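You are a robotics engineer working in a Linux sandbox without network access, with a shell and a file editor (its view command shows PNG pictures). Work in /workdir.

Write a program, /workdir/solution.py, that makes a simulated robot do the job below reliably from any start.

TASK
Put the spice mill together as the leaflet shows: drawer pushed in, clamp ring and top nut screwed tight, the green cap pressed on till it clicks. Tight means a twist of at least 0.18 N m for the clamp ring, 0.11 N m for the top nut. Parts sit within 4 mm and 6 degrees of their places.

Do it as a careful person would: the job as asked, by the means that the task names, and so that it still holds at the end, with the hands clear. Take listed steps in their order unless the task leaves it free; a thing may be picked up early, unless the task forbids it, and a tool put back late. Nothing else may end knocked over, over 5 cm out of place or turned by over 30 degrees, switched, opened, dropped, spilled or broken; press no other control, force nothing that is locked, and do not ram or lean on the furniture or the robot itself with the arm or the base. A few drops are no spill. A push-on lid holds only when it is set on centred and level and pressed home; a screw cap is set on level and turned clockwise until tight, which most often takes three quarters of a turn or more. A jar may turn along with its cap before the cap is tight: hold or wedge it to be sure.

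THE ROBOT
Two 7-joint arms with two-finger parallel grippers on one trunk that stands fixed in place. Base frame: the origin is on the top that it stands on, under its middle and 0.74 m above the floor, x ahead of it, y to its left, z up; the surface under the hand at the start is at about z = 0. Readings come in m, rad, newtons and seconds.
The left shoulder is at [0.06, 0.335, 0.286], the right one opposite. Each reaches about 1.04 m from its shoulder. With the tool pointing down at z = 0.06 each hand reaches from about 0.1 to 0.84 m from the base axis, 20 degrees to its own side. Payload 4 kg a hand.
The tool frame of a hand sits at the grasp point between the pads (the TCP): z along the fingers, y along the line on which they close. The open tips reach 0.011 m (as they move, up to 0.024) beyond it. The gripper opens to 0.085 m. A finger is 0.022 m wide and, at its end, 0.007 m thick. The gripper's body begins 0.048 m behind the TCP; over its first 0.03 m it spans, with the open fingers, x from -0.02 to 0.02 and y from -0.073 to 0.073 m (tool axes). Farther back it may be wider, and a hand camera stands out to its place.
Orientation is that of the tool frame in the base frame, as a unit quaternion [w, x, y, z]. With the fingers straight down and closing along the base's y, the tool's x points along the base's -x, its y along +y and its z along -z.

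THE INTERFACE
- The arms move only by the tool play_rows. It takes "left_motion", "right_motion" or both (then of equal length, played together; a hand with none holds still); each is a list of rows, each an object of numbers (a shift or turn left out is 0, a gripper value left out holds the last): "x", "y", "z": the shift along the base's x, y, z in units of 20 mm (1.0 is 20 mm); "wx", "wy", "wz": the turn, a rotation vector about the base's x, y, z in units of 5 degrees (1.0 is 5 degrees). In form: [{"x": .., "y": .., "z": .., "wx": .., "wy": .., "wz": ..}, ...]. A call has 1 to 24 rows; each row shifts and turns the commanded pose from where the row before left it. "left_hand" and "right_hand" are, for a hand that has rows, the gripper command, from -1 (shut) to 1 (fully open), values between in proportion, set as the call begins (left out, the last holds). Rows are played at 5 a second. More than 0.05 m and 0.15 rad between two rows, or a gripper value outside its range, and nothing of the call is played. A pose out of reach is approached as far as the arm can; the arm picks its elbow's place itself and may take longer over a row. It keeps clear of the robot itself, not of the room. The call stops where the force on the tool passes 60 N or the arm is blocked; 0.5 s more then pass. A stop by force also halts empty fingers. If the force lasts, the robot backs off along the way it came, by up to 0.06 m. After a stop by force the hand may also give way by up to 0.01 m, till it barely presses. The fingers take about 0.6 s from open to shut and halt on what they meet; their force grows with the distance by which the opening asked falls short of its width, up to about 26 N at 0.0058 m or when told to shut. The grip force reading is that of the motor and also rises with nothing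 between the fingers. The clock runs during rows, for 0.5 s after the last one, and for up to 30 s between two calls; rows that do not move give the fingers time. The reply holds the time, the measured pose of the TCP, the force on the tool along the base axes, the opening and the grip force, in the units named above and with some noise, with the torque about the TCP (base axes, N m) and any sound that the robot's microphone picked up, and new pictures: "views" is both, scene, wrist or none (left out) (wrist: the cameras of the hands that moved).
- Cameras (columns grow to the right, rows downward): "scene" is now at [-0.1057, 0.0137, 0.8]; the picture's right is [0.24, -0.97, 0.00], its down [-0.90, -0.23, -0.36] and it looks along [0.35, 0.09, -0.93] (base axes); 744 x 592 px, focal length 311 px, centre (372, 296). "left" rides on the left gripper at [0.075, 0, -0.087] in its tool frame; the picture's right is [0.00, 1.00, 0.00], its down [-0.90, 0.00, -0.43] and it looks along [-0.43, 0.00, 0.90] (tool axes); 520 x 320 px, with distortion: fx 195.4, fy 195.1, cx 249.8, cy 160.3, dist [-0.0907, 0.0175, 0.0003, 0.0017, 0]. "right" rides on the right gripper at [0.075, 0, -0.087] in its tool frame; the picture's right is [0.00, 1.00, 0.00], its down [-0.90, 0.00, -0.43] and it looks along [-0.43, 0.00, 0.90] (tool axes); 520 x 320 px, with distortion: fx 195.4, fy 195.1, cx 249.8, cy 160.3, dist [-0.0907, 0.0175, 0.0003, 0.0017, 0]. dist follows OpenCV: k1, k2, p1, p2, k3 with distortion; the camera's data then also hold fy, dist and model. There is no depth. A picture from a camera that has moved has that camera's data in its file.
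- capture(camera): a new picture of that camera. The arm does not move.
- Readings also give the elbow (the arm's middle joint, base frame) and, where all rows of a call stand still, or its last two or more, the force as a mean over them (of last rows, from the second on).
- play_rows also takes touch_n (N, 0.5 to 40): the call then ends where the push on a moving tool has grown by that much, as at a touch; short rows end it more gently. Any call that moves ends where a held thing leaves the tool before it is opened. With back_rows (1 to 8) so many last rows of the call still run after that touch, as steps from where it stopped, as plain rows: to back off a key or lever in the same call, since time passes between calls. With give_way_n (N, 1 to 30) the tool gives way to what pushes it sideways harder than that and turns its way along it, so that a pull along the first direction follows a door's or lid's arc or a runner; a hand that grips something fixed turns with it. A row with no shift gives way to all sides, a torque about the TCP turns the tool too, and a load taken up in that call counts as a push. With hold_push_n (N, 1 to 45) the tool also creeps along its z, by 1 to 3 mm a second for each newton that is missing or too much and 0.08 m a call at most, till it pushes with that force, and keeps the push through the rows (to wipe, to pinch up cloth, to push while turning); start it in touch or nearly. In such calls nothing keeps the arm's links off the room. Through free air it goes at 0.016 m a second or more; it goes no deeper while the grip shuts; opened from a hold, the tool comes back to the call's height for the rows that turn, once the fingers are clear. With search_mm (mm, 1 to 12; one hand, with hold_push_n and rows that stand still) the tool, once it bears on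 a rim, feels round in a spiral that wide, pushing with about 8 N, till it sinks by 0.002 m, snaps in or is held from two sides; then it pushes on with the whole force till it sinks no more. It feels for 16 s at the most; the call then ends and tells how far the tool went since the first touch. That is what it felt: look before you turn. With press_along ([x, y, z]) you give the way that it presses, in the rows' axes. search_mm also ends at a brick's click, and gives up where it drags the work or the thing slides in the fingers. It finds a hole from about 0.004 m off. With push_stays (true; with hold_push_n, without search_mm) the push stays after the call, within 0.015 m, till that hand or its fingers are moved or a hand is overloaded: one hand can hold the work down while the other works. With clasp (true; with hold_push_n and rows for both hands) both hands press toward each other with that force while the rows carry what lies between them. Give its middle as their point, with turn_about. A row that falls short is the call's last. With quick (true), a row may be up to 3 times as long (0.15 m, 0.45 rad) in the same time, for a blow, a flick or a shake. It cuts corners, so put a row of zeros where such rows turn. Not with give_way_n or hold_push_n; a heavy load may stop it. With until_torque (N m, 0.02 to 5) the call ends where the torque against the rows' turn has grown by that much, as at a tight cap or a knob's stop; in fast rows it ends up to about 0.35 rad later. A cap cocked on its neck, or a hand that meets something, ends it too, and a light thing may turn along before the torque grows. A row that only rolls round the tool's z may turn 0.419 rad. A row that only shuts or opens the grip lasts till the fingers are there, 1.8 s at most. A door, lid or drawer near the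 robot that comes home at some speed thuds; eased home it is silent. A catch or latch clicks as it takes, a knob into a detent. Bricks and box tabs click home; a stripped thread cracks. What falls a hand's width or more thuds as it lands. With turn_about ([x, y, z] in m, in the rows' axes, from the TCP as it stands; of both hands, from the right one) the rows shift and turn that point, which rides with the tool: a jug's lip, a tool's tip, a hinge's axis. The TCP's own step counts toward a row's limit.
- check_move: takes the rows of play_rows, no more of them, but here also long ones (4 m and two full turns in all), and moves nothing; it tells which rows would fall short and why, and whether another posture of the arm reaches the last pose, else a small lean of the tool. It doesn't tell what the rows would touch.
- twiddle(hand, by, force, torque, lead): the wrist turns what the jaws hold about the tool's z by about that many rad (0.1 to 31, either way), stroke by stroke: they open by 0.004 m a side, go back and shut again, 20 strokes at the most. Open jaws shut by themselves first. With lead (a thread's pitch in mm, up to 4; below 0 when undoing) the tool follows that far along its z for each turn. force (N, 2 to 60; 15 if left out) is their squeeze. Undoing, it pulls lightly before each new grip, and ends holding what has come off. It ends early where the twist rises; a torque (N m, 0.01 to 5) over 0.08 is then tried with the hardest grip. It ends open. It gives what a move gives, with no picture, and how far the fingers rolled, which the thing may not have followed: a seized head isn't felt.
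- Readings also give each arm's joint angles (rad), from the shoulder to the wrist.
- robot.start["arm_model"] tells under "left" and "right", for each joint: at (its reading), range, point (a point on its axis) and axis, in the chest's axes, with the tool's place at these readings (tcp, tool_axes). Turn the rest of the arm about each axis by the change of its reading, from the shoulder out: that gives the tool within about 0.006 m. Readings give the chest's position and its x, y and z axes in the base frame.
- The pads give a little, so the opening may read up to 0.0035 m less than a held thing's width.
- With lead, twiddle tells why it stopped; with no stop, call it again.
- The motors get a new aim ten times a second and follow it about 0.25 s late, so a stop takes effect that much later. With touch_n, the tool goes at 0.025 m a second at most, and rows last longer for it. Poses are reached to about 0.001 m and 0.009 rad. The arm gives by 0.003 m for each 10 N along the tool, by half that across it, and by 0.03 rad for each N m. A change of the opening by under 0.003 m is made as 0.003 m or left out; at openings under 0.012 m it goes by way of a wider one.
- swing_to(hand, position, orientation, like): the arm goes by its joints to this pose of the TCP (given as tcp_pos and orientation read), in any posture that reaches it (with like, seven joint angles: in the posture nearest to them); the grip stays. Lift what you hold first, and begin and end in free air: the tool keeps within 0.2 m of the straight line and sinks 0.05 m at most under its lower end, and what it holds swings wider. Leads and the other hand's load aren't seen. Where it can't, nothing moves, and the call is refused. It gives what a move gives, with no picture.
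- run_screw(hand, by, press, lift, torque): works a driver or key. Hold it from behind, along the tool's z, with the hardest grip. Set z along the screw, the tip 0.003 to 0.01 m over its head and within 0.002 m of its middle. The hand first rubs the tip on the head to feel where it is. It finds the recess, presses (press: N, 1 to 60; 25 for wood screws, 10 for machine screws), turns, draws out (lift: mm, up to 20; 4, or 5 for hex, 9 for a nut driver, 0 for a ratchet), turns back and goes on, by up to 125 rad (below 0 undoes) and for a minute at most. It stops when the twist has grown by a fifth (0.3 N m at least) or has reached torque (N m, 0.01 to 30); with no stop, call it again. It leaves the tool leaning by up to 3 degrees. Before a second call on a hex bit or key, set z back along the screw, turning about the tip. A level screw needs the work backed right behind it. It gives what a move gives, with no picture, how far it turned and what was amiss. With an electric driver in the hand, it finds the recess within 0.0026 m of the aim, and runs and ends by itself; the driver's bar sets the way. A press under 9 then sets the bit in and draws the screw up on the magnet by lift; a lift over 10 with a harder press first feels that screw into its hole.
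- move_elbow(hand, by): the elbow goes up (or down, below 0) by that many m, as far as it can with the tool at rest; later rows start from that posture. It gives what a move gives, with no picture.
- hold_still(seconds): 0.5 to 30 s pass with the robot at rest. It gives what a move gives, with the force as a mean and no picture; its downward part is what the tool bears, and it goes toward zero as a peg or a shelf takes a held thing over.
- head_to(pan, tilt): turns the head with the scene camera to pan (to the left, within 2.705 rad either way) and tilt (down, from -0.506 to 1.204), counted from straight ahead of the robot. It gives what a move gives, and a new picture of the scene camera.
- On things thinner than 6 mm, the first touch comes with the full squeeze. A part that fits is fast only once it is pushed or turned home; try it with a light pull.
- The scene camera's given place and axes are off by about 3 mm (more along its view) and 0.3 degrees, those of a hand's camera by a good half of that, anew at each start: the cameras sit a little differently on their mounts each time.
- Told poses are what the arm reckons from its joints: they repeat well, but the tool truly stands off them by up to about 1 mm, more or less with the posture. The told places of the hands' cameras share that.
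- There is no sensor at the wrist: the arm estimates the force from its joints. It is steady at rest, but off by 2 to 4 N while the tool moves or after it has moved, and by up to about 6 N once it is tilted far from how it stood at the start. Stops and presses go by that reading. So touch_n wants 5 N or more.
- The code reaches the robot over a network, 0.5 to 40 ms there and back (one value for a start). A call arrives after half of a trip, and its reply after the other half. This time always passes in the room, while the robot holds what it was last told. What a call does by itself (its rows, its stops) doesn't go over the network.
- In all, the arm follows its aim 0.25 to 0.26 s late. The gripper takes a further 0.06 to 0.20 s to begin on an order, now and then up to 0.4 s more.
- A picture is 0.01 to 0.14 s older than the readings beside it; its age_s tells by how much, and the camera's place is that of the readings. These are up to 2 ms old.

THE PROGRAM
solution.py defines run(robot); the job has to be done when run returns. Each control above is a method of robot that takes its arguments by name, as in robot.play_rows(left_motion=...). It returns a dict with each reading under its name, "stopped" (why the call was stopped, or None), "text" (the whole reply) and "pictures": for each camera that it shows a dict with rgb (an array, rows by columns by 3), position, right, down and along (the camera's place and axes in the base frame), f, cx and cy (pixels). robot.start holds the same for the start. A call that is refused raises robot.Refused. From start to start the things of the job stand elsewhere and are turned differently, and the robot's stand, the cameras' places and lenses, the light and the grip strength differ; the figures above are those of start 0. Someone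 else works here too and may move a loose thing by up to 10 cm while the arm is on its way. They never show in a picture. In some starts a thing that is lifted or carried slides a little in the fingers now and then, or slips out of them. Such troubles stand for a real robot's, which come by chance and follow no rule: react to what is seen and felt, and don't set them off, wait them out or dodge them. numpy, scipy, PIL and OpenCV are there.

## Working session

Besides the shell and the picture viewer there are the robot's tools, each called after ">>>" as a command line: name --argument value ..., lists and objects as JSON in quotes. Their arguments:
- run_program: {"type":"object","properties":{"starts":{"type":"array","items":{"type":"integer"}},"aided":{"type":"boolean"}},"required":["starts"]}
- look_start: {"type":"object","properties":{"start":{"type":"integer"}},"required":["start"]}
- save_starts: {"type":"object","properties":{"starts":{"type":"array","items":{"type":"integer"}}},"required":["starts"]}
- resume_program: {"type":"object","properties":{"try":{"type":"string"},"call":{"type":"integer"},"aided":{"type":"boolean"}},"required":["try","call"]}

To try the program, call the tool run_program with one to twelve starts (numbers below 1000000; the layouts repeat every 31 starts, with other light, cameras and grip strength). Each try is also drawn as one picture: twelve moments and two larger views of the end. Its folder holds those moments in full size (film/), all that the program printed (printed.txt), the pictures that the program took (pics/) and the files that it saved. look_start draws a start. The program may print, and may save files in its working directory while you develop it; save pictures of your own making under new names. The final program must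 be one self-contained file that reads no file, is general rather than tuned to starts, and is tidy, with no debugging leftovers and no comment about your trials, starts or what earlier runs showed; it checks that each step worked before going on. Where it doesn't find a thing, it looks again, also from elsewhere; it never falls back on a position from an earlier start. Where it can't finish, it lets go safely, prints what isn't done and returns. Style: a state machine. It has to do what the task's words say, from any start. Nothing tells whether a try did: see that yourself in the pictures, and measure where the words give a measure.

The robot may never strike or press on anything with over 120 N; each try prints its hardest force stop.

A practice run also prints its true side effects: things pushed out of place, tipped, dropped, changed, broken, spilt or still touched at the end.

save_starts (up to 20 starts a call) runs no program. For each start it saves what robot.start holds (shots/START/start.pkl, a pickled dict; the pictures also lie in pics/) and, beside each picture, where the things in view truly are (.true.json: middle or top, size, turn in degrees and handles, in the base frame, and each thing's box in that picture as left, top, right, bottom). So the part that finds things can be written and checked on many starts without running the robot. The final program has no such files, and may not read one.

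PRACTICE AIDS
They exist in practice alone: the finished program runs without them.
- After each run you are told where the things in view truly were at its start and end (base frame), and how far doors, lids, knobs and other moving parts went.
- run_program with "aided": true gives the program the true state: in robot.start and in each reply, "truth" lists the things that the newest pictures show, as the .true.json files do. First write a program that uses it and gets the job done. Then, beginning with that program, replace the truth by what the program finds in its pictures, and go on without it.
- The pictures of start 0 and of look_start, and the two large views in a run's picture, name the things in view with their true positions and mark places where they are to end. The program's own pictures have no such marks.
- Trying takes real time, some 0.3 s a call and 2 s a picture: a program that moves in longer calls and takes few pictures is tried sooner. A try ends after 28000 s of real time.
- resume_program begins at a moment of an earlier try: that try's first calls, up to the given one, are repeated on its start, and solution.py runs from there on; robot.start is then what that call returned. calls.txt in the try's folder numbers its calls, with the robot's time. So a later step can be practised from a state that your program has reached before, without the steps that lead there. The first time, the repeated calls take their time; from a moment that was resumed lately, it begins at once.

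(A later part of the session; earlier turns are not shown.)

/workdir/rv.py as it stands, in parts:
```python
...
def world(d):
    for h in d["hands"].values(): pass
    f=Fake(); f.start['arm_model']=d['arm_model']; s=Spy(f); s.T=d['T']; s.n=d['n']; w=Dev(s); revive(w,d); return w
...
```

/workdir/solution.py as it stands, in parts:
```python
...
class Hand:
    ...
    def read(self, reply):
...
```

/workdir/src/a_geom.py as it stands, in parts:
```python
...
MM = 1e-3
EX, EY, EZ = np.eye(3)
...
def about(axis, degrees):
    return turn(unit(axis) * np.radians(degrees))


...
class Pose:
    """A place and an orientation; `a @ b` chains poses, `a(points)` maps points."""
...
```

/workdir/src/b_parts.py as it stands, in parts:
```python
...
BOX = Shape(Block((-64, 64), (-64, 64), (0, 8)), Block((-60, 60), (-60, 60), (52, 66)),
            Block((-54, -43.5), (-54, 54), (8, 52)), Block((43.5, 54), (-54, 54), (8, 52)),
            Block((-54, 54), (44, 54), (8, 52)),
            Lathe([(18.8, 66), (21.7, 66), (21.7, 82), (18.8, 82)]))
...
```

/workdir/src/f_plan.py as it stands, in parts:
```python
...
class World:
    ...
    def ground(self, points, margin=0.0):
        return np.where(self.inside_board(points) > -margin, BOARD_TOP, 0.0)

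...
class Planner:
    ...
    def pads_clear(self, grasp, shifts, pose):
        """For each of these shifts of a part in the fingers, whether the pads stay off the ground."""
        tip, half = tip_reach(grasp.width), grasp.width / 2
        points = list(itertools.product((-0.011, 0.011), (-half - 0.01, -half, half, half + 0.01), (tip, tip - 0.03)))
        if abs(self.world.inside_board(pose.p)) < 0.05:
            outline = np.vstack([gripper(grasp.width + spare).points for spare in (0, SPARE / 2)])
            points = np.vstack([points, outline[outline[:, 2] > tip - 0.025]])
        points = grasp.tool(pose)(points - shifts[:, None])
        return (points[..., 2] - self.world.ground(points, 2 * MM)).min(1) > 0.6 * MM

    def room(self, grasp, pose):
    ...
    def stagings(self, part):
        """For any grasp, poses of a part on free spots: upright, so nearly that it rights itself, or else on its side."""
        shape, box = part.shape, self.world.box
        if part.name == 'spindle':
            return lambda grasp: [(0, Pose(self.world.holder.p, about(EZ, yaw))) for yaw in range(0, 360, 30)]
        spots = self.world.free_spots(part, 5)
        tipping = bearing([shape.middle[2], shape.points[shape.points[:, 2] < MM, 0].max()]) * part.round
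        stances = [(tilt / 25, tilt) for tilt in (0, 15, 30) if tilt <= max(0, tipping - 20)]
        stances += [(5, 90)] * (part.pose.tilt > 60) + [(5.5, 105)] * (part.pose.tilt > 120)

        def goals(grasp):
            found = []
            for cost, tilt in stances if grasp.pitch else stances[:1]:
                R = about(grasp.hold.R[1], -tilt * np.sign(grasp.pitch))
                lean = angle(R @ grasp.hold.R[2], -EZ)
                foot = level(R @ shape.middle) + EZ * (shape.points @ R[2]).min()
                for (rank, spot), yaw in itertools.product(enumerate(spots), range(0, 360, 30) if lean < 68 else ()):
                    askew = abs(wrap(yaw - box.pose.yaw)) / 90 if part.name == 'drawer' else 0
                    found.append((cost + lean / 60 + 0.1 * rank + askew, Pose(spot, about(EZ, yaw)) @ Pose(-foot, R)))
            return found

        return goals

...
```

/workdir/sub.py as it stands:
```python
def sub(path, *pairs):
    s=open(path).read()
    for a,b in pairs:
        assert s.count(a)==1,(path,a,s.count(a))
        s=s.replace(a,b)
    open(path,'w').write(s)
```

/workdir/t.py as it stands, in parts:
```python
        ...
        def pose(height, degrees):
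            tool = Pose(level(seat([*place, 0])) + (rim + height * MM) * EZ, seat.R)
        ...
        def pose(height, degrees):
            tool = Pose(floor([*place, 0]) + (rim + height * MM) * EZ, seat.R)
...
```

```bash
cd /workdir; cat /tmp/o3; python3 - <<'E'
from sub import sub
sub('src/f_plan.py',
('''whether the pads stay off the ground."""''','''whether the pads stay off what the part lies on."""'''),
('''        return (points[..., 2] - self.world.ground(points, 2 * MM)).min(1) > 0.6 * MM
''','''        bottom = pose(grasp.part.shape.points)[:, 2].min()
        floor = bottom + 1.2 * MM if bottom > BOX.high[2] / 2 else self.world.ground(points, 2 * MM)
        return (points[..., 2] - floor).min(1) > 0.6 * MM
'''),
('''            return lambda grasp: [(0, Pose(self.world.holder.p, about(EZ, yaw))) for yaw in range(0, 360, 30)]
''','''            return lambda grasp: [((grasp.pitch / 75) ** 2, Pose(self.world.holder.p, about(EZ, yaw)))
                                  for yaw in range(0, 360, 15)]
'''))
E
OMP_NUM_THREADS=1 python3 t3.py a; cat /tmp/o3
```

```text
  play left 16 [325.  71. 311.] [ 0.  0. -1.] 0.0
  play left 4 [218. 204. 311.] [ 0.  0. -1.] 0.0
  play left 20 [279.  32. 311.] [ 0.  0. -1.] 0.0
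  play left 10 [281. 188. 169.] [ 0.  0. -1.] 0.0
  play left 1 [281. 188. 169.] [ 0.  0. -1.] 0.0
  play left 4 [294. 200. 169.] [ 0.  0. -1.] 0.0
74.59012651443481
  play left 1 [294. 200. 169.] [ 0.  0. -1.] 0.0
  play left 16 [304. 162. 111.] [ 0.1  0.1 -1. ] 0.12
  play left 9 [307. 168.  66.] [ 0.1  0.1 -1. ] 0.11
  play left 1 [307. 168.  66.] [ 0.1  0.1 -1. ] 0.11
  play left 3 [307. 168. 101.] [ 0.1  0.1 -1. ] 0.1
  play left 28 [384. 313. 110.] [ 0.3  0.6 -0.7] 0.0
  play left 6 [384. 313.  96.] [ 0.3  0.6 -0.7] 0.0
  play left 6 [385. 314.  96.] [ 0.3  0.6 -0.7] 0.0
  play left 6 [384. 313.  96.] [ 0.3  0.6 -0.7] 0.0
  play left 6 [385. 313.  96.] [ 0.3  0.6 -0.7] 0.0
  play left 6 [383. 314.  96.] [ 0.3  0.6 -0.7] 0.0
  play left 6 [384. 314.  96.] [ 0.3  0.6 -0.7] 0.0
  play left 6 [383. 313.  96.] [ 0.3  0.6 -0.7] 0.0
  play left 6 [385. 314.  96.] [ 0.3  0.6 -0.7] 0.0
  play left 6 [384. 312.  96.] [ 0.3  0.6 -0.7] 0.0
  play left 6 [385. 315.  96.] [ 0.3  0.6 -0.7] 0.0
  play left 6 [383. 312.  96.] [ 0.3  0.6 -0.7] 0.0
  play left 6 [385. 313.  96.] [ 0.3  0.6 -0.7] 0.0
  play left 6 [384. 313.  96.] [ 0.3  0.6 -0.7] 0.0
  play left 6 [383. 314.  96.] [ 0.3  0.6 -0.7] 0.0
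  play left 6 [383. 313.  96.] [ 0.3  0.6 -0.7] 0.0
  play left 6 [386. 313.  96.] [ 0.3  0.6 -0.7] 0.0
  play left 6 [385. 312.  96.] [ 0.3  0.6 -0.7] 0.0
  play left 6 [384. 315.  96.] [ 0.3  0.6 -0.7] 0.0
  play left 6 [383. 312.  96.] [ 0.3  0.6 -0.7] 0.0
  play left 6 [386. 314.  93.] [ 0.3  0.6 -0.7] 0.0
  play left 8 [386. 314.  86.] [ 0.3  0.6 -0.7] 0.0
  play left 1 [386. 314.  81.] [ 0.3  0.6 -0.7] 0.0
  play left 3 [371. 286. 113.] [ 0.3  0.6 -0.7] 0.0
True [0.4 0.3 0. ] False
leaning left handle 52 pitch -45 lean 11>45 routes 16 (28, 0.11) 3s
lying [385.9 235.9   0. ] b128 left handle 52 pitch 75 lean 19>75 routes 16 (34, 0.87) 1s
lying [403.2 100.7   0. ] b-113 NO GRASP 1s
lying [246.7 282.4   0. ] b-141 right handle 52 pitch 60 lean 34>60 routes 36 (26, 1.05) 1s
lying [412.6 235.4   0. ] b-27 left handle 52 pitch 75 lean 19>75 routes 15 (20, 0.55) 1s
lying [374.1 261.8   0. ] b-45 left handle 52 pitch 75 lean 19>75 routes 15 (15, 0.55) 1s
lying [316.7 349.3   0. ] b132 left handle 52 pitch -30 lean 64>30 routes 20 (24, np.float64(1.26)) 2s
lying [345.1 177.6   0. ] b170 right handle 80 pitch 75 lean 19>75 routes 33 (25, 0.17) 1s
lying [307.6 197.9   0. ] b124 right handle 52 pitch 75 lean 19>75 routes 41 (17, np.float64(0.31)) 1s
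lying [285.4 255.8   0. ] b-130 right handle 80 pitch -75 lean 19>75 routes 32 (25, 0.89) 1s
lying [270.1 212.6   0. ] b31 left handle 52 pitch 45 lean 49>45 routes 14 (18, 0.03) 2s
top nut (0.033, 0) 136 t0 NO GRASP 4s
top nut (-0.03, 0.01) 136 t90 left handle 1.5 pitch 90 lean 0>60 routes 15 (18, 0.0) 3s
cap (0, 0.03) 136 t90 NO GRASP 1s
cap (0.05, 0.05) 66 t0 left handle 1.5 pitch -30 lean 30>30 routes 16 (10, 0.0) 9s
knob (-0.047, 0.047) 66 t90 NO GRASP 1s
  play left 16 [325.  71. 311.] [ 0.  0. -1.] 0.0
  play left 4 [218. 204. 311.] [ 0.  0. -1.] 0.0
  play left 20 [279.  32. 311.] [ 0.  0. -1.] 0.0
  play left 10 [281. 188. 169.] [ 0.  0. -1.] 0.0
  play left 1 [281. 188. 169.] [ 0.  0. -1.] 0.0
  play left 4 [294. 200. 169.] [ 0.  0. -1.] 0.0
74.59012651443481
  play left 1 [294. 200. 169.] [ 0.  0. -1.] 0.0
  play left 16 [304. 162. 111.] [ 0.1  0.1 -1. ] 0.12
  play left 9 [307. 168.  66.] [ 0.1  0.1 -1. ] 0.11
  play left 1 [307. 168.  66.] [ 0.1  0.1 -1. ] 0.11
  play left 3 [307. 168. 101.] [ 0.1  0.1 -1. ] 0.1
  play left 28 [384. 313. 110.] [ 0.3  0.6 -0.7] 0.0
  play left 6 [384. 313.  96.] [ 0.3  0.6 -0.7] 0.0
  play left 6 [385. 314.  96.] [ 0.3  0.6 -0.7] 0.0
  play left 6 [384. 313.  96.] [ 0.3  0.6 -0.7] 0.0
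  play left 6 [385. 313.  96.] [ 0.3  0.6 -0.7] 0.0
  play left 6 [383. 314.  96.] [ 0.3  0.6 -0.7] 0.0
  play left 6 [384. 314.  96.] [ 0.3  0.6 -0.7] 0.0
  play left 6 [383. 313.  96.] [ 0.3  0.6 -0.7] 0.0
  play left 6 [385. 314.  96.] [ 0.3  0.6 -0.7] 0.0
  play left 6 [384. 312.  96.] [ 0.3  0.6 -0.7] 0.0
  play left 6 [385. 315.  96.] [ 0.3  0.6 -0.7] 0.0
  play left 6 [383. 312.  96.] [ 0.3  0.6 -0.7] 0.0
  play left 6 [385. 313.  96.] [ 0.3  0.6 -0.7] 0.0
  play left 6 [384. 313.  96.] [ 0.3  0.6 -0.7] 0.0
  play left 6 [383. 314.  96.] [ 0.3  0.6 -0.7] 0.0
  play left 6 [383. 313.  96.] [ 0.3  0.6 -0.7] 0.0
  play left 6 [386. 313.  96.] [ 0.3  0.6 -0.7] 0.0
  play left 6 [385. 312.  96.] [ 0.3  0.6 -0.7] 0.0
  play left 6 [384. 315.  96.] [ 0.3  0.6 -0.7] 0.0
  play left 6 [383. 312.  96.] [ 0.3  0.6 -0.7] 0.0
  play left 6 [386. 314.  93.] [ 0.3  0.6 -0.7] 0.0
  play left 8 [386. 314.  86.] [ 0.3  0.6 -0.7] 0.0
  play left 1 [386. 314.  81.] [ 0.3  0.6 -0.7] 0.0
  play left 3 [371. 286. 113.] [ 0.3  0.6 -0.7] 0.0
True [0.4 0.3 0. ] False
```

```bash
cd /workdir && cat mk && ./mk && wc -l solution.py && python -c "import ast,sys; ast.parse(open('solution.py').read()); print('ok')" && grep -n -i -E "dbg|debug|log\(|open\(|pickle|truth|start [0-9]|trial" solution.py | head -30; python -m pyflakes solution.py 2>/dev/null | head
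```

```text
#!/bin/sh
# mk            -> clean final program;  mk dev "python lines" -> with logging
cd /workdir
if [ "$1" = dev ]; then (cat src/[a-y]_*.py dbg.py; echo "$2") > solution.py; else cat src/[a-y]_*.py > solution.py; fi
python3 -c "import ast;ast.parse(open('solution.py').read())"; python3 -m pyflakes solution.py 2>/dev/null | head
2672 solution.py
ok
543:        slope = np.log(1 + sum(cv2.Sobel(self.light, cv2.CV_32F, *d) ** 2 for d in ((1, 0), (0, 1))).sum(2))
566:        tone = np.log((self.rgb + 8) / (self.white + 8))
1446:        tone = np.log(view.lookup(view.rgb, uv) + 8)
1558:        middle, rim = (np.log(view.sample(view.rgb, view.pixels(pose(
1731:    tone = np.log(view.rgb + 8)
```

>>> run_program --starts '[20,21]' --aided false

```text
start 20: the program ran to its end; ended at 2070 s after 780 calls; force stops 0; side effects: none; picture: runs/039_start20/film.png
truly, at the start (base frame, m): spice mill box middle [0.2, 0.047, 0.053], turned 77.0 degrees; mill drawer middle [0.265, 0.472, 0.032], turned 34.0 degrees; burr ring middle [0.176, 0.337, 0.023], turned 163.0 degrees; mill spindle middle [0.34, 0.27, 0.078], turned -90.0 degrees; mill hopper middle [0.451, 0.026, 0.03], turned 153.0 degrees; hopper lid middle [0.337, -0.26, 0.024], turned 90.0 degrees; thrust washer middle [0.383, 0.285, 0.016], turned 75.0 degrees; mill crank middle [0.201, -0.136, 0.035], turned 62.0 degrees; lock collar middle [0.226, 0.341, 0.016], turned 99.0 degrees; crank knob middle [0.11, -0.261, 0.013], turned -163.0 degrees; clamp ring middle [0.19, 0.248, 0.02], turned 40.0 degrees; top nut middle [0.219, -0.268, 0.021], turned -2.0 degrees; knob cap middle [0.014, -0.106, 0.007], turned -57.0 degrees; spice mill leaflet middle [0.53, 0.31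, 0.133], turned -90.0 degrees; white work board middle [0.29, 0.12, 0.012], turned -90.0 degrees
truly, at the end (base frame, m): spice mill box middle [0.259, 0.04, 0.053], turned 25.0 degrees; mill drawer middle [0.268, 0.021, 0.042], turned 25.0 degrees; mill hopper middle [0.259, 0.04, 0.121], turned -87.0 degrees; hopper lid middle [0.26, 0.041, 0.15], turned 53.0 degrees; thrust washer middle [0.261, 0.041, 0.166], turned 15.0 degrees; mill crank middle [0.291, 0.054, 0.193], turned 24.0 degrees; crank knob middle [0.318, 0.067, 0.194], turned -110.0 degrees; clamp ring middle [0.259, 0.04, 0.096], turned -8.0 degrees; top nut middle [0.262, 0.042, 0.199], turned 67.0 degrees; knob cap middle [0.319, 0.067, 0.214], turned 11.0 degrees; checked towel middle [0.275, 0.67, 0.024], its own corners [[0.172, 0.757, 0.005], [0.249, 0.677, 0.001], [0.393, 0.678, 0.001], [0.309, 0.562, 0.002]], 16% lying open; yellow t-shirt middle [0.26, -0.447, 0.032], its own corners (two of the hem, then the upper outer ends) [[0.265, -0.526, 0.001], [0.256, -0.454, 0.001], [0.359, -0.398, 0.001], [0.184, -0.502, 0.001]], the middle of its top edge [0.283, -0.363, 0.005], 20% lying open
Mishap (put the burr ring in): stopped in row 3 (right hand): the held thing left the tool; the commanded pose is now the measured one
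Mishap (put the spindle in): stopped in row 7 (left hand): the held thing left the tool; the commanded pose is now the measured one
Mishap (put the spindle in): stopped in row 21 (left hand): the held thing left the tool; the commanded pose is now the measured one
Mishap (put the hopper on): stopped in row 3 (left hand): the held thing left the tool; the commanded pose is now the measured one
Mishap (put the lock collar on): a pose was out of reach
Mishap (put the lock collar on): stopped in row 4 (right hand): the held thing left the tool; the commanded pose is now the measured one
Mishap (set the top nut on): stopped in row 13 (left hand): the held thing left the tool; the commanded pose is now the measured one
The mill is put together.

start 21: the program ran to its end; ended at 1294 s after 462 calls; force stops 0; side effects: none; picture: runs/039_start21/film.png
truly, at the start (base frame, m): spice mill box middle [0.213, 0.126, 0.053], turned -169.0 degrees; mill drawer middle [0.403, 0.531, 0.032], turned 15.0 degrees; burr ring middle [0.274, 0.371, 0.023], turned 95.0 degrees; mill spindle middle [0.39, 0.32, 0.078], turned -90.0 degrees; mill hopper middle [0.51, 0.074, 0.029], turned 107.0 degrees; hopper lid middle [0.365, -0.198, 0.024], turned -90.0 degrees; thrust washer middle [0.41, 0.274, 0.016], turned 35.0 degrees; mill crank middle [0.189, -0.054, 0.032], turned -116.0 degrees; lock collar middle [0.357, 0.395, 0.016], turned 83.0 degrees; crank knob middle [0.248, -0.127, 0.025], turned 73.0 degrees; clamp ring middle [0.225, 0.259, 0.02], turned 124.0 degrees; top nut middle [0.152, -0.187, 0.009], turned -61.0 degrees; knob cap middle [0.221, -0.26, 0.007], turned -38.0 degrees; spice mill leaflet middle [0.58, 0.36, 0.133], turned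 -90.0 degrees; white work board middle [0.34, 0.17, 0.012], turned -90.0 degrees
truly, at the end (base frame, m): spice mill box middle [0.309, 0.09, 0.053], turned -94.0 degrees; mill drawer middle [0.288, 0.091, 0.042], turned -93.0 degrees; mill hopper middle [0.309, 0.089, 0.121], turned 151.0 degrees; hopper lid middle [0.309, 0.089, 0.15], turned -115.0 degrees; thrust washer middle [0.309, 0.088, 0.166], turned 97.0 degrees; mill crank middle [0.308, 0.056, 0.193], turned -92.0 degrees; crank knob middle [0.306, 0.026, 0.195], turned 41.0 degrees; clamp ring middle [0.309, 0.09, 0.096], turned 73.0 degrees; top nut middle [0.309, 0.087, 0.199], turned 136.0 degrees; knob cap middle [0.307, 0.025, 0.214], turned -131.0 degrees; checked towel middle [0.325, 0.72, 0.024], its own corners [[0.222, 0.807, 0.005], [0.299, 0.727, 0.001], [0.443, 0.728, 0.001], [0.359, 0.612, 0.002]], 16% lying open; yellow t-shirt middle [0.31, -0.397, 0.032], its own corners (two of the hem, then the upper outer ends) [[0.315, -0.476, 0.001], [0.306, -0.404, 0.001], [0.409, -0.348, 0.001], [0.234, -0.452, 0.001]], the middle of its top edge [0.333, -0.313, 0.005], 20% lying open
The mill is put together.
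```

```bash
cd /workdir && cat runs/039_start20/printed.txt && ls runs/039_start20 && wc -l runs/039_start20/calls.txt
```

```text
Mishap (put the burr ring in): stopped in row 3 (right hand): the held thing left the tool; the commanded pose is now the measured one
Mishap (put the spindle in): stopped in row 7 (left hand): the held thing left the tool; the commanded pose is now the measured one
Mishap (put the spindle in): stopped in row 21 (left hand): the held thing left the tool; the commanded pose is now the measured one
Mishap (put the hopper on): stopped in row 3 (left hand): the held thing left the tool; the commanded pose is now the measured one
Mishap (put the lock collar on): a pose was out of reach
Mishap (put the lock collar on): stopped in row 4 (right hand): the held thing left the tool; the commanded pose is now the measured one
Mishap (set the top nut on): stopped in row 13 (left hand): the held thing left the tool; the commanded pose is now the measured one
The mill is put together.
calls.txt
film
film.png
pics
printed.txt
solution.py
780 runs/039_start20/calls.txt
```

View /workdir/runs/039_start20/film.png

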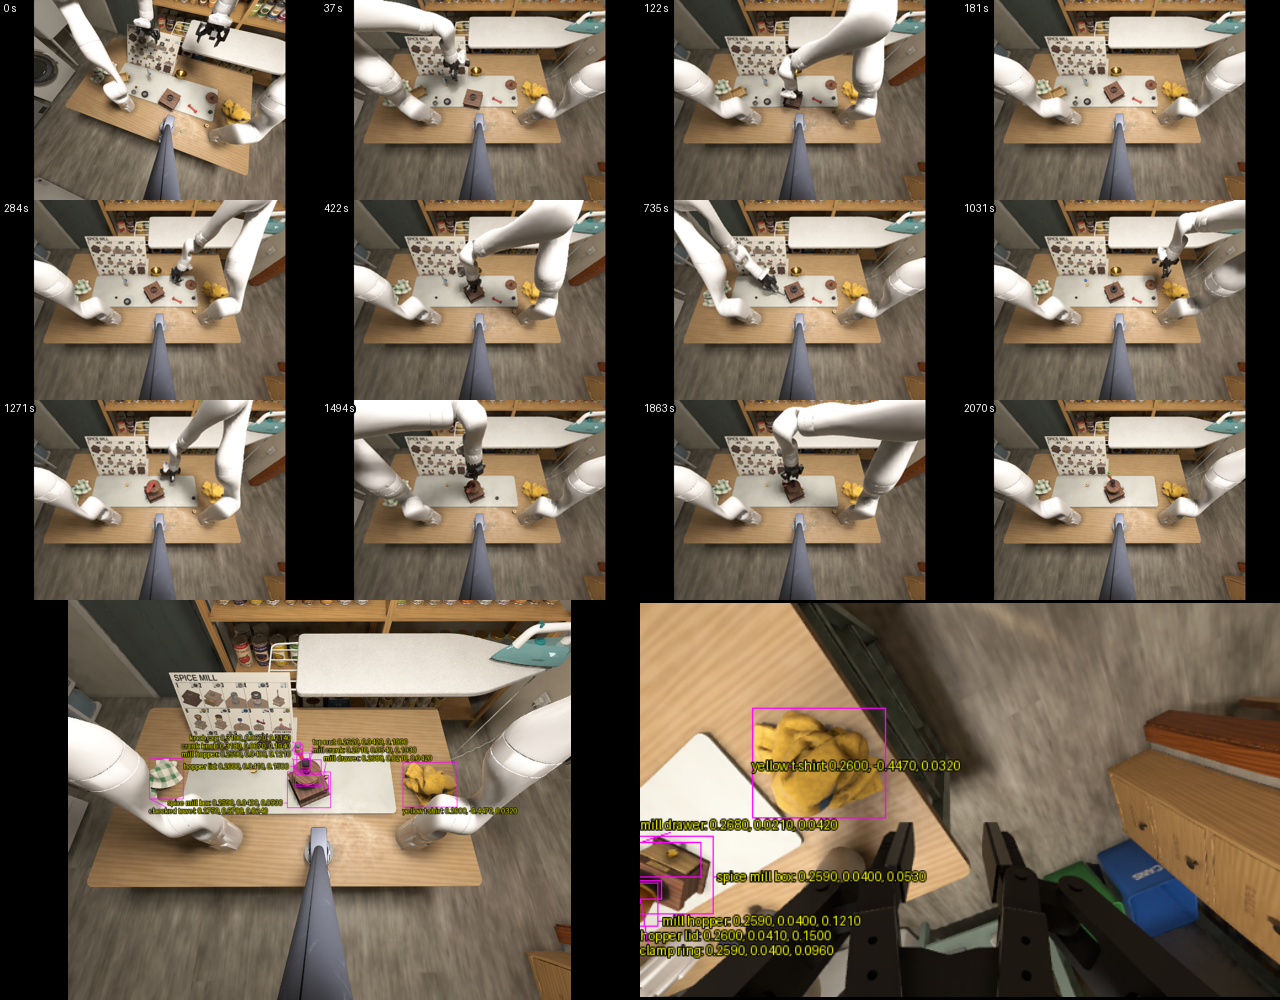

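View /workdir/runs/039_start21/film.png

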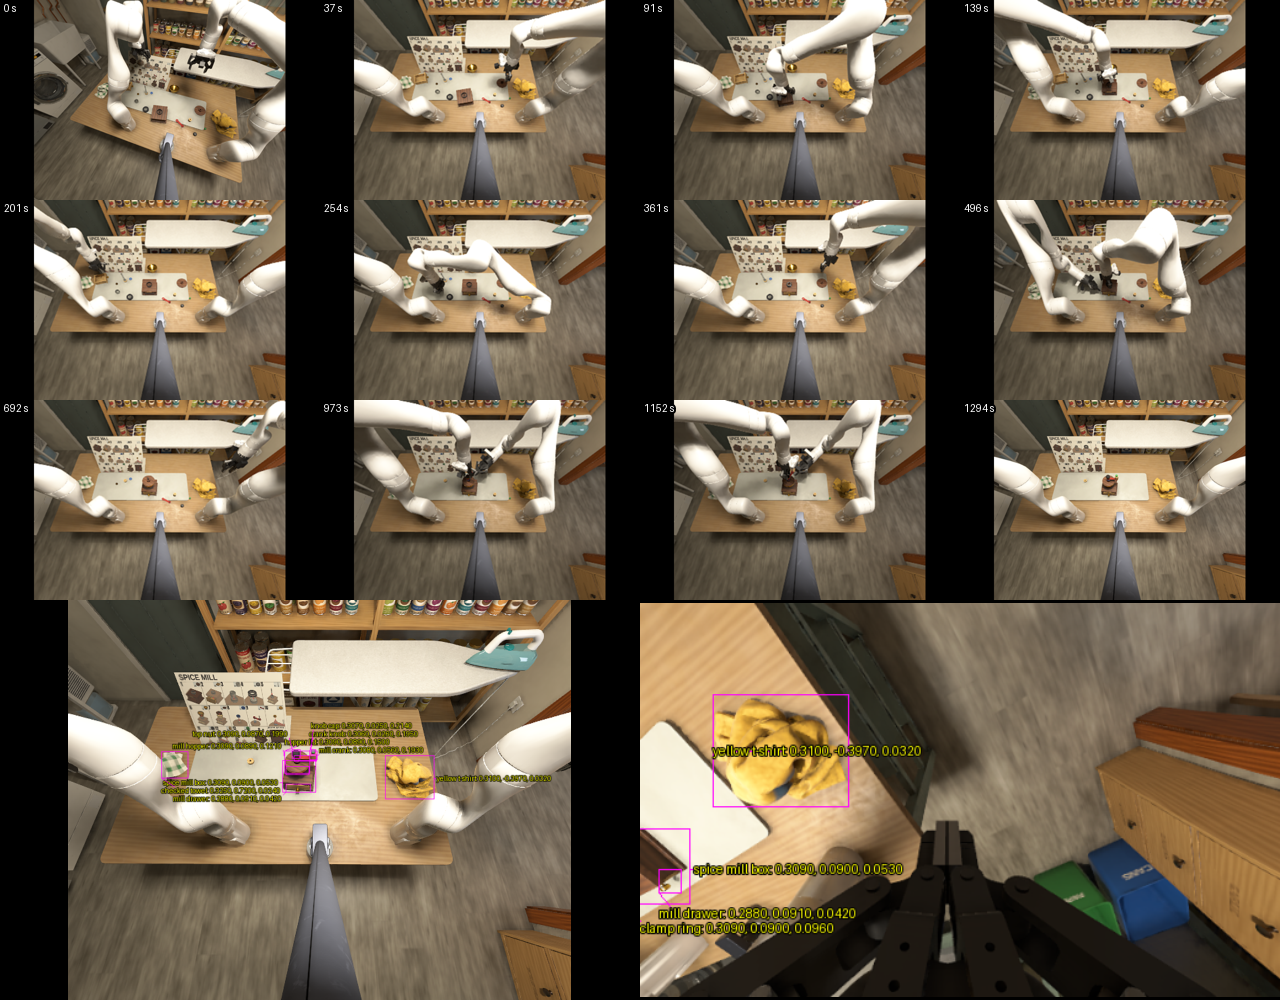

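```bash
cd /workdir && ls src && grep -n -i -E "lean|plumb|upright" src/k_*.py src/j_*.py | head -40; grep -n -E "CRANK|ARM|0\.062|62" src/b_*.py src/a_*.py | head -20
```

```text
a_geom.py
b_parts.py
c_view.py
e_arm.py
f_plan.py
g_find.py
h_move.py
i_scout.py
j_fit.py
k_job.py
src/b_parts.py:28:CRANK = Shape(Lathe([(4.1, 0), (11.1, 0), (11.1, 11), (4.1, 11)]), Block((8, 55), (-7.1, 7.1), (0, 5.2)),
src/b_parts.py:29:              Lathe([(0, 0), (11, 0), (11, 10), (3.4, 10), (3.4, 45.5), (0, 45.5)], (62, 0, 0)))
src/b_parts.py:34:PIN = np.array([62, 0, 0]) * MM
src/b_parts.py:35:CRANK_WITH_KNOB = Shape(*CRANK.solids, Lathe([(0, 11), (12.9, 11), (12.9, 37), (0, 37)], PIN / MM))
src/b_parts.py:126:    hub_and_pin = [Handle(22.5, 1.5, 11, wall=90), Handle(7, 22, 46, (62, 0))]
src/b_parts.py:136:        Part('crank', CRANK, Colour(0.65, 0.04), hub_and_pin, (0, 0, 158), (95, 265), False, spare_handles=1),
src/b_parts.py:139:        Part('knob', KNOB, Colour(0.16, 0.3), [Handle(26, 8, 26)], (62, 0, 169), (90,)),
src/b_parts.py:140:        Part('cap', CAP, Colour(-0.44, 0.42), [Handle(16, 1.5, 10)], (62, 0, 196), (90, 135, 180)),
```

```bash
cd /workdir && cat src/k_*.py
```

```text
# ----------------------------------------------------------------------------
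# The job
# ----------------------------------------------------------------------------

MOST_MISHAPS_IN_A_STATE, MOST_MISHAPS = 5, 14


class State(Enum):
    SURVEY = 'find the parts'
    BOX = 'stand the box ready'
    DRAWER = 'put the drawer in'
    PUSH_DRAWER = 'push the drawer home'
    BURR_RING = 'put the burr ring in'
    CLAMP_RING = 'set the clamp ring on'
    TIGHTEN_CLAMP_RING = 'screw the clamp ring tight'
    SPINDLE = 'put the spindle in'
    HOPPER = 'put the hopper on'
    LID = 'put the lid on'
    THRUST_WASHER = 'put the thrust washer on'
    CRANK = 'put the crank on'
    LOCK_COLLAR = 'put the lock collar on'
    TOP_NUT = 'set the top nut on'
    TIGHTEN_TOP_NUT = 'screw the top nut tight'
    KNOB = 'put the knob on'
    CAP = 'press the cap on'
    TURN_CRANK = 'turn the crank to its place'
    CHECK = 'check the finished mill'
    RECOVER = 'recover'
    DONE = 'done'
    FAILED = 'failed'


class Job(Fitter):
    """The state machine. A state that meets a mishap leads to RECOVER, which goes back to the first open step."""

    def __init__(self, robot):
        super().__init__(robot)
        self.steps = {
            State.SURVEY: self.find_everything,
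            State.BOX: self.place_box,
            State.DRAWER: self.insert_drawer,
            State.PUSH_DRAWER: self.push_drawer,
            State.BURR_RING: lambda: self.fit(self.part_of(State.BURR_RING), entry=16, rest=8),
            State.CLAMP_RING: lambda: self.put_on(self.part_of(State.CLAMP_RING), entry=12, rest=THREAD_TRAVEL),
            State.TIGHTEN_CLAMP_RING: lambda: self.tighten(self.part_of(State.CLAMP_RING), lead=2, torque=0.28),
            State.SPINDLE: lambda: self.fit(self.part_of(State.SPINDLE), entry=36, slack=6),
            State.HOPPER: lambda: self.fit(self.part_of(State.HOPPER), entry=105),
            State.LID: lambda: self.fit(self.part_of(State.LID), entry=60),
            State.THRUST_WASHER: lambda: self.fit(self.part_of(State.THRUST_WASHER), entry=36, slack=5),
            State.CRANK: lambda: self.fit(self.part_of(State.CRANK), entry=27, slack=7, twist=32),
            State.LOCK_COLLAR: lambda: self.fit(self.part_of(State.LOCK_COLLAR), entry=16, slack=8),
            State.TOP_NUT: lambda: self.put_on(self.part_of(State.TOP_NUT), entry=12, rest=THREAD_TRAVEL),
            State.TIGHTEN_TOP_NUT: lambda: self.tighten(self.part_of(State.TOP_NUT), lead=1, torque=0.17),
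            State.KNOB: lambda: self.fit(self.part_of(State.KNOB), entry=36, slack=20),
            State.CAP: lambda: self.press_on(self.part_of(State.CAP), entry=10),
            State.TURN_CRANK: self.turn_crank,
            State.CHECK: self.check,
        }
        self.open = list(self.steps)
        self.mishaps = dict.fromkeys(State, 0)

    def part_of(self, state):
        """The part that a state puts on, if any."""
        return self.world.parts.get(state.name.lower().replace('_', ' '))

    def find_everything(self):
        for hand in self.rig.hands:
            self.park(hand)
        self.find_room()
        self.survey()

    def check(self):
        if self.drawer_gap() > 3.5 * MM:
            self.doubts.append('the drawer has not stayed shut')
        self.withdraw()

    def recover(self):
        """Frees the hands, reopens the steps of parts that are not on the mill, and finds the loose parts again."""
        self.withdraw()
        undone = [state for state in self.steps if self.part_of(state) and not self.part_of(state).fitted]
        self.open = [state for state in self.steps if state in self.open or state in undone]
        if State.SURVEY not in self.open:
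            self.survey()

    def next_state(self, state):
        """Does what a state asks for and gives the state that follows; any error counts as a mishap."""
        try:
            if state is State.RECOVER:
                self.recover()
            else:
                self.steps[state]()
                self.open.remove(state)
            return self.open[0] if self.open else State.DONE
        except Exception as error:
            print('Mishap (%s): %s' % (state.value, error))
            self.mishaps[state] += 1
            spent = self.mishaps[state] >= MOST_MISHAPS_IN_A_STATE or sum(self.mishaps.values()) >= MOST_MISHAPS
            return State.FAILED if spent else State.RECOVER

    def give_up(self):
        try:
            self.withdraw()
        except Exception as error:
            print('The hands could not be cleared: %s' % error)
        print('Not done: ' + '; '.join(state.value for state in self.open))

    def run(self):
        state = State.SURVEY
        while state not in (State.DONE, State.FAILED):
            state = self.next_state(state)
        if state is State.FAILED:
            self.give_up()
        else:
            print('The mill is put together.')
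        for doubt in self.doubts:
            print('Unsure: ' + doubt)


def run(robot):
    Job(robot).run()
```

```bash
cd /workdir && cat src/j_fit.py | sed -n '/def press_on/,$p'; grep -rl "truly" runs 2>/dev/null | head; ls runs | tail -20; cat NOTES* notes* 2>/dev/null | head -50
```

```text
    def press_on(self, part, entry):
        """Presses a part home till it clicks."""
        snaps = self.rig.snaps
        hand = self.put_on(part, entry, rest=1)
        for force in (15, 21, 27):
            if self.rig.snaps == snaps:
                self.advance(hand, hand.aim.shifted(-(force + 1) * MM * EZ), force, MM)
        self.slide(hand, hand.aim.shifted((hand.pose.p[2] - hand.aim.p[2]) * EZ), stride=0.005)
        if self.rig.snaps == snaps:
            part.misses += 1
            raise Mishap('the %s does not click' % part.name)
        self.leave(hand, part, self.settle(hand).opening)

    # ---- screwing ----

    def screwing_hand(self, part):
        """The hand that is round a part on the mill's axis: the one that brought it, if the other can brace the mill."""
        for hand in self.rig.hands:
            if hand.load:
                opening = self.settle(hand).opening
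                if self.planner.stop(self.rig.other(hand), part):
                    return hand
                self.back_off(hand, opening)
        self.find_mill()
        hand = min(self.rig.hands, key=lambda hand: length(hand.shoulder - part.middle)
                   + (self.planner.stop(self.rig.other(hand), part) is None))
        tool = self.planner.over(hand, part).shifted(THREAD_TRAVEL / 2 * MM * EZ)
        self.travel(hand, tool.shifted(Planner.APPROACH * EZ), part.handles[0].width * MM + SPARE)
        if self.advance(hand, tool) > 3 * MM:
            raise Mishap('the fingers do not get round the ' + part.name)
        return hand

    def brace(self, hand, part):
        """Puts a hand's shut fingers in the way of the box or the crank, which would turn along with the part."""
        tool = self.planner.stop(hand, part)
        if tool:
            self.travel(hand, tool.shifted(-Planner.APPROACH * tool.z), 0, alone=False)
            if self.advance(hand, tool, 8) > 3 * MM:
                self.slide(hand, hand.aim.shifted(-2 * MM * tool.z))

    def tighten(self, part, lead, torque):
        """Screws a part down till the twist has twice reached this torque at the end of its thread."""
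        hand = self.screwing_hand(part)
        other, axis = self.rig.other(hand), hand.pose.p
        self.brace(other, part)
        thread, tight = 2 * np.pi * THREAD_TRAVEL / lead, 0
        while tight < 2 and part.screwed < thread + 12:
            reply = self.rig.twiddle(hand, by=3 if tight else 9, force=20, torque=torque, lead=lead)
            part.screwed += abs(reply['fingers rolled'])
            if reply['stopped'] and 'torque asked' not in reply['stopped']:
                raise Mishap(reply['stopped'])
            tight = tight + 1 if reply['stopped'] else 0
            self.slide(hand, Pose([*axis[:2], hand.aim.p[2]], frame(-EZ, hand.aim.R[:, 0])))
        if not other.resting:
            self.back_off(other, 0)
        if tight < 2 or part.screwed < 0.7 * thread:
            self.unscrew(hand, part, lead)
            raise Mishap('the %s does not run down its thread' % part.name)
        self.leave(hand, part, part.handles[0].width * MM + SPARE)
        if self.world.parts['crank'].fitted:
            self.find_mill()

    def unscrew(self, hand, part, lead):
        """Takes a part off its thread again and keeps it in the fingers."""
        handle, left = part.handles[0], part.screwed + 3
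        while left > 1:
            rolled = abs(self.rig.twiddle(hand, by=-min(left, 12), force=20, lead=-lead)['fingers rolled'])
            left = 0 if hand.opening < handle.width * MM + 2 * MM or rolled < 1 else left - rolled
        expect_no_stop(self.rig.grip(hand, 0))
        part.fitted, part.screwed = False, 0.0
        hand.load = Grasp(part, handle, hand, plain_hold(handle, frame(-EZ, EX)), 0, handle.width * MM + SPARE)

    # ---- the crank's place ----

    def crank_error(self):
        """How far the crank has to turn to point as the leaflet shows it."""
        self.find_mill()
        return wrap(self.world.box.pose.yaw - self.world.crank_bearing())

    def turn_crank(self):
        """Leads the crank round by its knob, loosely between the fingers, and centres it by shutting them."""
        width = self.world.parts['knob'].handles[0].width * MM
        for _ in range(5):
            error = self.crank_error()
            if abs(error) < 1.7:
                return
            hand, way = self.planner.crank_way(error)
            self.travel(hand, way[0].shifted(Planner.APPROACH * EZ), width + 0.012)
            if self.advance(hand, way[0]) < 3 * MM:
                expect_no_stop(self.rig.play({hand: way}, {hand: width + 4 * MM}))
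                expect_no_stop(self.rig.grip(hand, width - MM))
                self.world.turn_crank(way[-1].yaw - way[0].yaw)
            self.back_off(hand, width + 0.012)
        raise Mishap('the crank does not stay in its place')


def lookout(tool, height):
    """A pose from which the hand's camera sees what was between the fingers, from 30 mm over this height."""
    return tool.shifted((height + 30) * MM * EZ - 0.035 * unit(level(tool.R[:, 0])))
runs/027_start10/solution.py
runs/012_start10/solution.py
runs/028_start31/solution.py
runs/028_start33/solution.py
runs/039_start20/solution.py
runs/017_start10/solution.py
runs/028_start36/solution.py
runs/028_start43/solution.py
runs/028_start45/solution.py
runs/013_start10/solution.py
030_start5
031_start10
032_start11
032_start3
033_start62
033_start70
034_start64
034_start67
034_start74
034_start75
035_start105
035_start106
036_start126
036_start133
037_start16
037_start17
038_start18
038_start19
039_start20
039_start21
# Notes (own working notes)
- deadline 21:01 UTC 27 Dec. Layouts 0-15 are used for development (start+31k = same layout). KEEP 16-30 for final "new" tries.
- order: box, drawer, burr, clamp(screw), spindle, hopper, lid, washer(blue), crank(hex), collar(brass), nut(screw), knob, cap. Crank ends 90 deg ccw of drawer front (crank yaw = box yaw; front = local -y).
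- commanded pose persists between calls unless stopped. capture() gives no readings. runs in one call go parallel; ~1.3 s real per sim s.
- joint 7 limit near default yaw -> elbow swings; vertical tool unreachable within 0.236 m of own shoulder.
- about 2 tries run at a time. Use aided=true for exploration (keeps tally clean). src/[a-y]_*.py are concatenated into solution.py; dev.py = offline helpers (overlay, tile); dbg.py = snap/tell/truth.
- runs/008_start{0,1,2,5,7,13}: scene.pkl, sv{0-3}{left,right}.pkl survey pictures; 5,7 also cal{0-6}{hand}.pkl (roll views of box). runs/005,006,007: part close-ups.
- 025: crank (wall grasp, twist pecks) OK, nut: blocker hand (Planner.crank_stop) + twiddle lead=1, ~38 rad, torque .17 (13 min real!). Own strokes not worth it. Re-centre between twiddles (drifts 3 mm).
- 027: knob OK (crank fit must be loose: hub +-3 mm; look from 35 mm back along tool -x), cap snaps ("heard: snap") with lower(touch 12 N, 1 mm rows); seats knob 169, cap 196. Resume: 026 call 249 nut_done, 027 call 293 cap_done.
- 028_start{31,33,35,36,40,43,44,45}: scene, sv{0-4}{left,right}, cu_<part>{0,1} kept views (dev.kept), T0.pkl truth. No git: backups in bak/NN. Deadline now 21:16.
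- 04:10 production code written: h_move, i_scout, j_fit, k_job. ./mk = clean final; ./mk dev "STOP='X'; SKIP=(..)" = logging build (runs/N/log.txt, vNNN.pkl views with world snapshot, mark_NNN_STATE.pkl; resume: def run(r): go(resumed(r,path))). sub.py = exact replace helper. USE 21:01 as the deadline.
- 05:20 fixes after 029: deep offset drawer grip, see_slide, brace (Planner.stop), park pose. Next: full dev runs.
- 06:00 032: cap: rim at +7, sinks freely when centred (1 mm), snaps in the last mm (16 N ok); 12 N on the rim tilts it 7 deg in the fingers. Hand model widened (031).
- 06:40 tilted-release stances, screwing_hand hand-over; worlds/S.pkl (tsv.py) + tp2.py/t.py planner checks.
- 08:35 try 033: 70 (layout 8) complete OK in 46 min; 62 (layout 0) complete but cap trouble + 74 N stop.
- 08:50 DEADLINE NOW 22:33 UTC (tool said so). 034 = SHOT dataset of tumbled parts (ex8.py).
```

```bash
cd /workdir && cat src/b_parts.py
```

```text
# ----------------------------------------------------------------------------
# The mill's parts, each with its origin under its axis
# ----------------------------------------------------------------------------


def ring(bore, radius, height):
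    return Shape(Lathe([(bore, 0), (radius, 0), (radius, height), (bore, height)]))


BOX = Shape(Block((-64, 64), (-64, 64), (0, 8)), Block((-60, 60), (-60, 60), (52, 66)),
            Block((-54, -43.5), (-54, 54), (8, 52)), Block((43.5, 54), (-54, 54), (8, 52)),
            Block((-54, 54), (44, 54), (8, 52)),
            Lathe([(18.8, 66), (21.7, 66), (21.7, 82), (18.8, 82)]))
DRAWER = Shape(Block((-49, 49), (-40, -33.6), (0, 40)), Block((-36.5, 36.5), (-33.6, 55.7), (0, 4)),
               Block((-41.2, -36.5), (-33.6, 60.5), (0, 36)), Block((36.5, 41.2), (-33.6, 60.5), (0, 36)),
               Block((-41.2, 41.2), (55.7, 60.5), (0, 36)),
               Lathe([(0, 0), (3.5, 0), (3.5, 10.5), (8.4, 10.5), (8.4, 19.5), (0, 19.5)], (0, -40, 21), -EY))
BURR = ring(14.2, 17.6, 22)
CLAMP = Shape(Lathe([(23, 0), (27, 0), (27, 16), (15, 16), (15, 12), (23, 12)]))
SPINDLE = Shape(Lathe([(0, 0), (2.8, 0), (2.8, 10), (11.5, 10), (11.5, 14), (7, 32), (5.5, 32), (5.5, 104),
                       (3.9, 104), (3.9, 117), (3, 117), (3, 131), (0, 131)]))
HOPPER = Shape(Lathe([(28, 0), (30.6, 0), (30.6, 6.5), (47, 37.5), (47, 46), (44.2, 46), (44.2, 37),
                      (15.3, 7.7), (15.3, 6), (28, 6)]))
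LID = Shape(Lathe([(5.9, 0), (43, 0), (43, 6), (48, 6), (48, 10), (14, 10), (14, 24), (5.9, 24)]))
WASHER = ring(6.4, 11.8, 8)
CRANK = Shape(Lathe([(4.1, 0), (11.1, 0), (11.1, 11), (4.1, 11)]), Block((8, 55), (-7.1, 7.1), (0, 5.2)),
              Lathe([(0, 0), (11, 0), (11, 10), (3.4, 10), (3.4, 45.5), (0, 45.5)], (62, 0, 0)))
COLLAR = ring(3.9, 9.9, 8)
NUT = Shape(Lathe([(3.6, 0), (12.9, 0), (14, 13), (10, 17), (0, 17), (0, 12), (3.6, 12)]))
KNOB = ring(4.2, 12.9, 26)
CAP = Shape(Lathe([(4.4, 0), (7.8, 0), (8, 10), (5, 13), (0, 13), (0, 9), (4.4, 9)]))
PIN = np.array([62, 0, 0]) * MM
CRANK_WITH_KNOB = Shape(*CRANK.solids, Lathe([(0, 11), (12.9, 11), (12.9, 37), (0, 37)], PIN / MM))
HOLDER = ring(4.3, 15, 10)
BOARD = Shape(Block((-140, 140), (-420, 420), (0, 12)))
BOARD_TOP = BOARD.high[2]
LEAFLET = Shape(Block((-3, 0), (-210, 210), (0, 300)))
SPINDLE_IN_HOLDER = Shape(*SPINDLE.solids, *HOLDER.solids)


@dataclass(frozen=True)
class Colour:
    """Against the board's white: the logs of red over green and of green over blue, and how much darker."""
    red: float = 0.02
    yellow: float = 0.0
    dark: float = 0.0


WALNUT, BRASS = Colour(0.27, 0.16), Colour(0.24, 0.68)


@dataclass(frozen=True)
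class Handle:
    """A stretch of a part that the pads can take, between two heights (mm).

    It is round, or with `wall` a wall whose faces look that way (degrees). It may feel thinner by `give`.
    """
    width: float
    low: float
    high: float
    at: tuple = (0, 0)
    wall: float = None
    give: float = 4

    def point(self, height):
        return np.array([*self.at, height]) * MM


@dataclass(eq=False)
class Part:
    """A part of the mill: `seat` is its place in the box's frame (mm), `tumbles` the tilts it may fall into."""
    name: str
    shape: Shape
    colour: Colour
    handles: list
    seat: tuple = (0, 0, 0)
    tumbles: tuple = ()
    round: bool = True
    spare_handles: int = 0
    pose: Pose = None
    fitted: bool = False
    fell: bool = False
    screwed: float = 0.0
    misses: int = 0

    @property
    def reversible(self):
        return self.tumbles == (90,)

    @property
    def middle(self):
        return self.pose(self.shape.middle)

    @property
    def tint(self):
        """Its colour, unless it is bare metal, which mirrors whatever is near."""
        return None if self.colour.dark else self.colour

    @property
    def fitting_handles(self):
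        return self.handles[:len(self.handles) - self.spare_handles]

    def alike(self, a, b):
        """Whether two poses are much the same way for this part to lie."""
        if self.round or self.shape is BOX:
            return abs(wrap(angle(a.z, b.z), 180 if self.reversible else 360)) < 20
        return length(turn_between(a.R, b.R)) < 0.3

    def bundled(self):
        """A stand-in for the part as it lies: an upright drum round it, to be pinched across its middle any way."""
        points = (self.pose(self.shape.points) - self.middle) / MM
        radius, low, high = np.hypot(*points.T[:2]).max(), points[:, 2].min(), points[:, 2].max()
        thinnest = (self.shape.high - self.shape.low).min() / MM
        waist = Handle(2 * radius, max(1.2, -low - 5), -low + 1, give=2 * radius - thinnest + 4)
        return Part(self.name, ring(0, radius, high - low), self.colour, [waist], pose=Pose(self.middle + low * MM * EZ))


def mill_parts():
    """The parts in the leaflet's order."""
    rim = [Handle(2.8, 38, 46, tuple(45.6 * heading(a)[:2]), a) for a in range(0, 360, 15)]
    walls = [Handle(6.4, 21, 40, (21.5, -36.8), 90), Handle(6.4, 21, 40, (-21.5, -36.8), 90),
             Handle(4.7, 14, 36, (0, 58.1), 90), Handle(4.7, 14, 36, (38.8, 5), 0), Handle(4.7, 14, 36, (-38.8, 5), 0)]
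    shaft = [Handle(11, 80, 104), Handle(11, 52, 76)]
    hub_and_pin = [Handle(22.5, 1.5, 11, wall=90), Handle(7, 22, 46, (62, 0))]
    return [
        Part('box', BOX, WALNUT, [Handle(45, 68, 82)], round=False),
        Part('drawer', DRAWER, Colour(0.21, 0.38), walls, (0, -20.4, 10), (90, 180, 270), False, spare_handles=3),
        Part('burr ring', BURR, Colour(dark=0.3), [Handle(36, 8, 22)], (0, 0, 66), (90,)),
        Part('clamp ring', CLAMP, Colour(dark=0.6), [Handle(54, 2, 16)], (0, 0, 76), (90, 180)),
        Part('spindle', SPINDLE, Colour(dark=0.2), shaft, (0, 0, 54), (94,), spare_handles=1),
        Part('hopper', HOPPER, Colour(0.33, 1.0), rim, (0, 0, 86), (66, 180)),
        Part('lid', LID, WALNUT, [Handle(28, 12, 24)], (0, 0, 126), (158, 180)),
        Part('thrust washer', WASHER, Colour(-0.3, -0.44), [Handle(24, 1.2, 8)], (0, 0, 150), (90,)),
        Part('crank', CRANK, Colour(0.65, 0.04), hub_and_pin, (0, 0, 158), (95, 265), False, spare_handles=1),
        Part('lock collar', COLLAR, BRASS, [Handle(20, 1.2, 8)], (0, 0, 171), (90,)),
        Part('top nut', NUT, Colour(dark=1.0), [Handle(28, 1.5, 15)], (0, 0, 179), (90, 180)),
        Part('knob', KNOB, Colour(0.16, 0.3), [Handle(26, 8, 26)], (62, 0, 169), (90,)),
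        Part('cap', CAP, Colour(-0.44, 0.42), [Handle(16, 1.5, 10)], (62, 0, 196), (90, 135, 180)),
    ]
```

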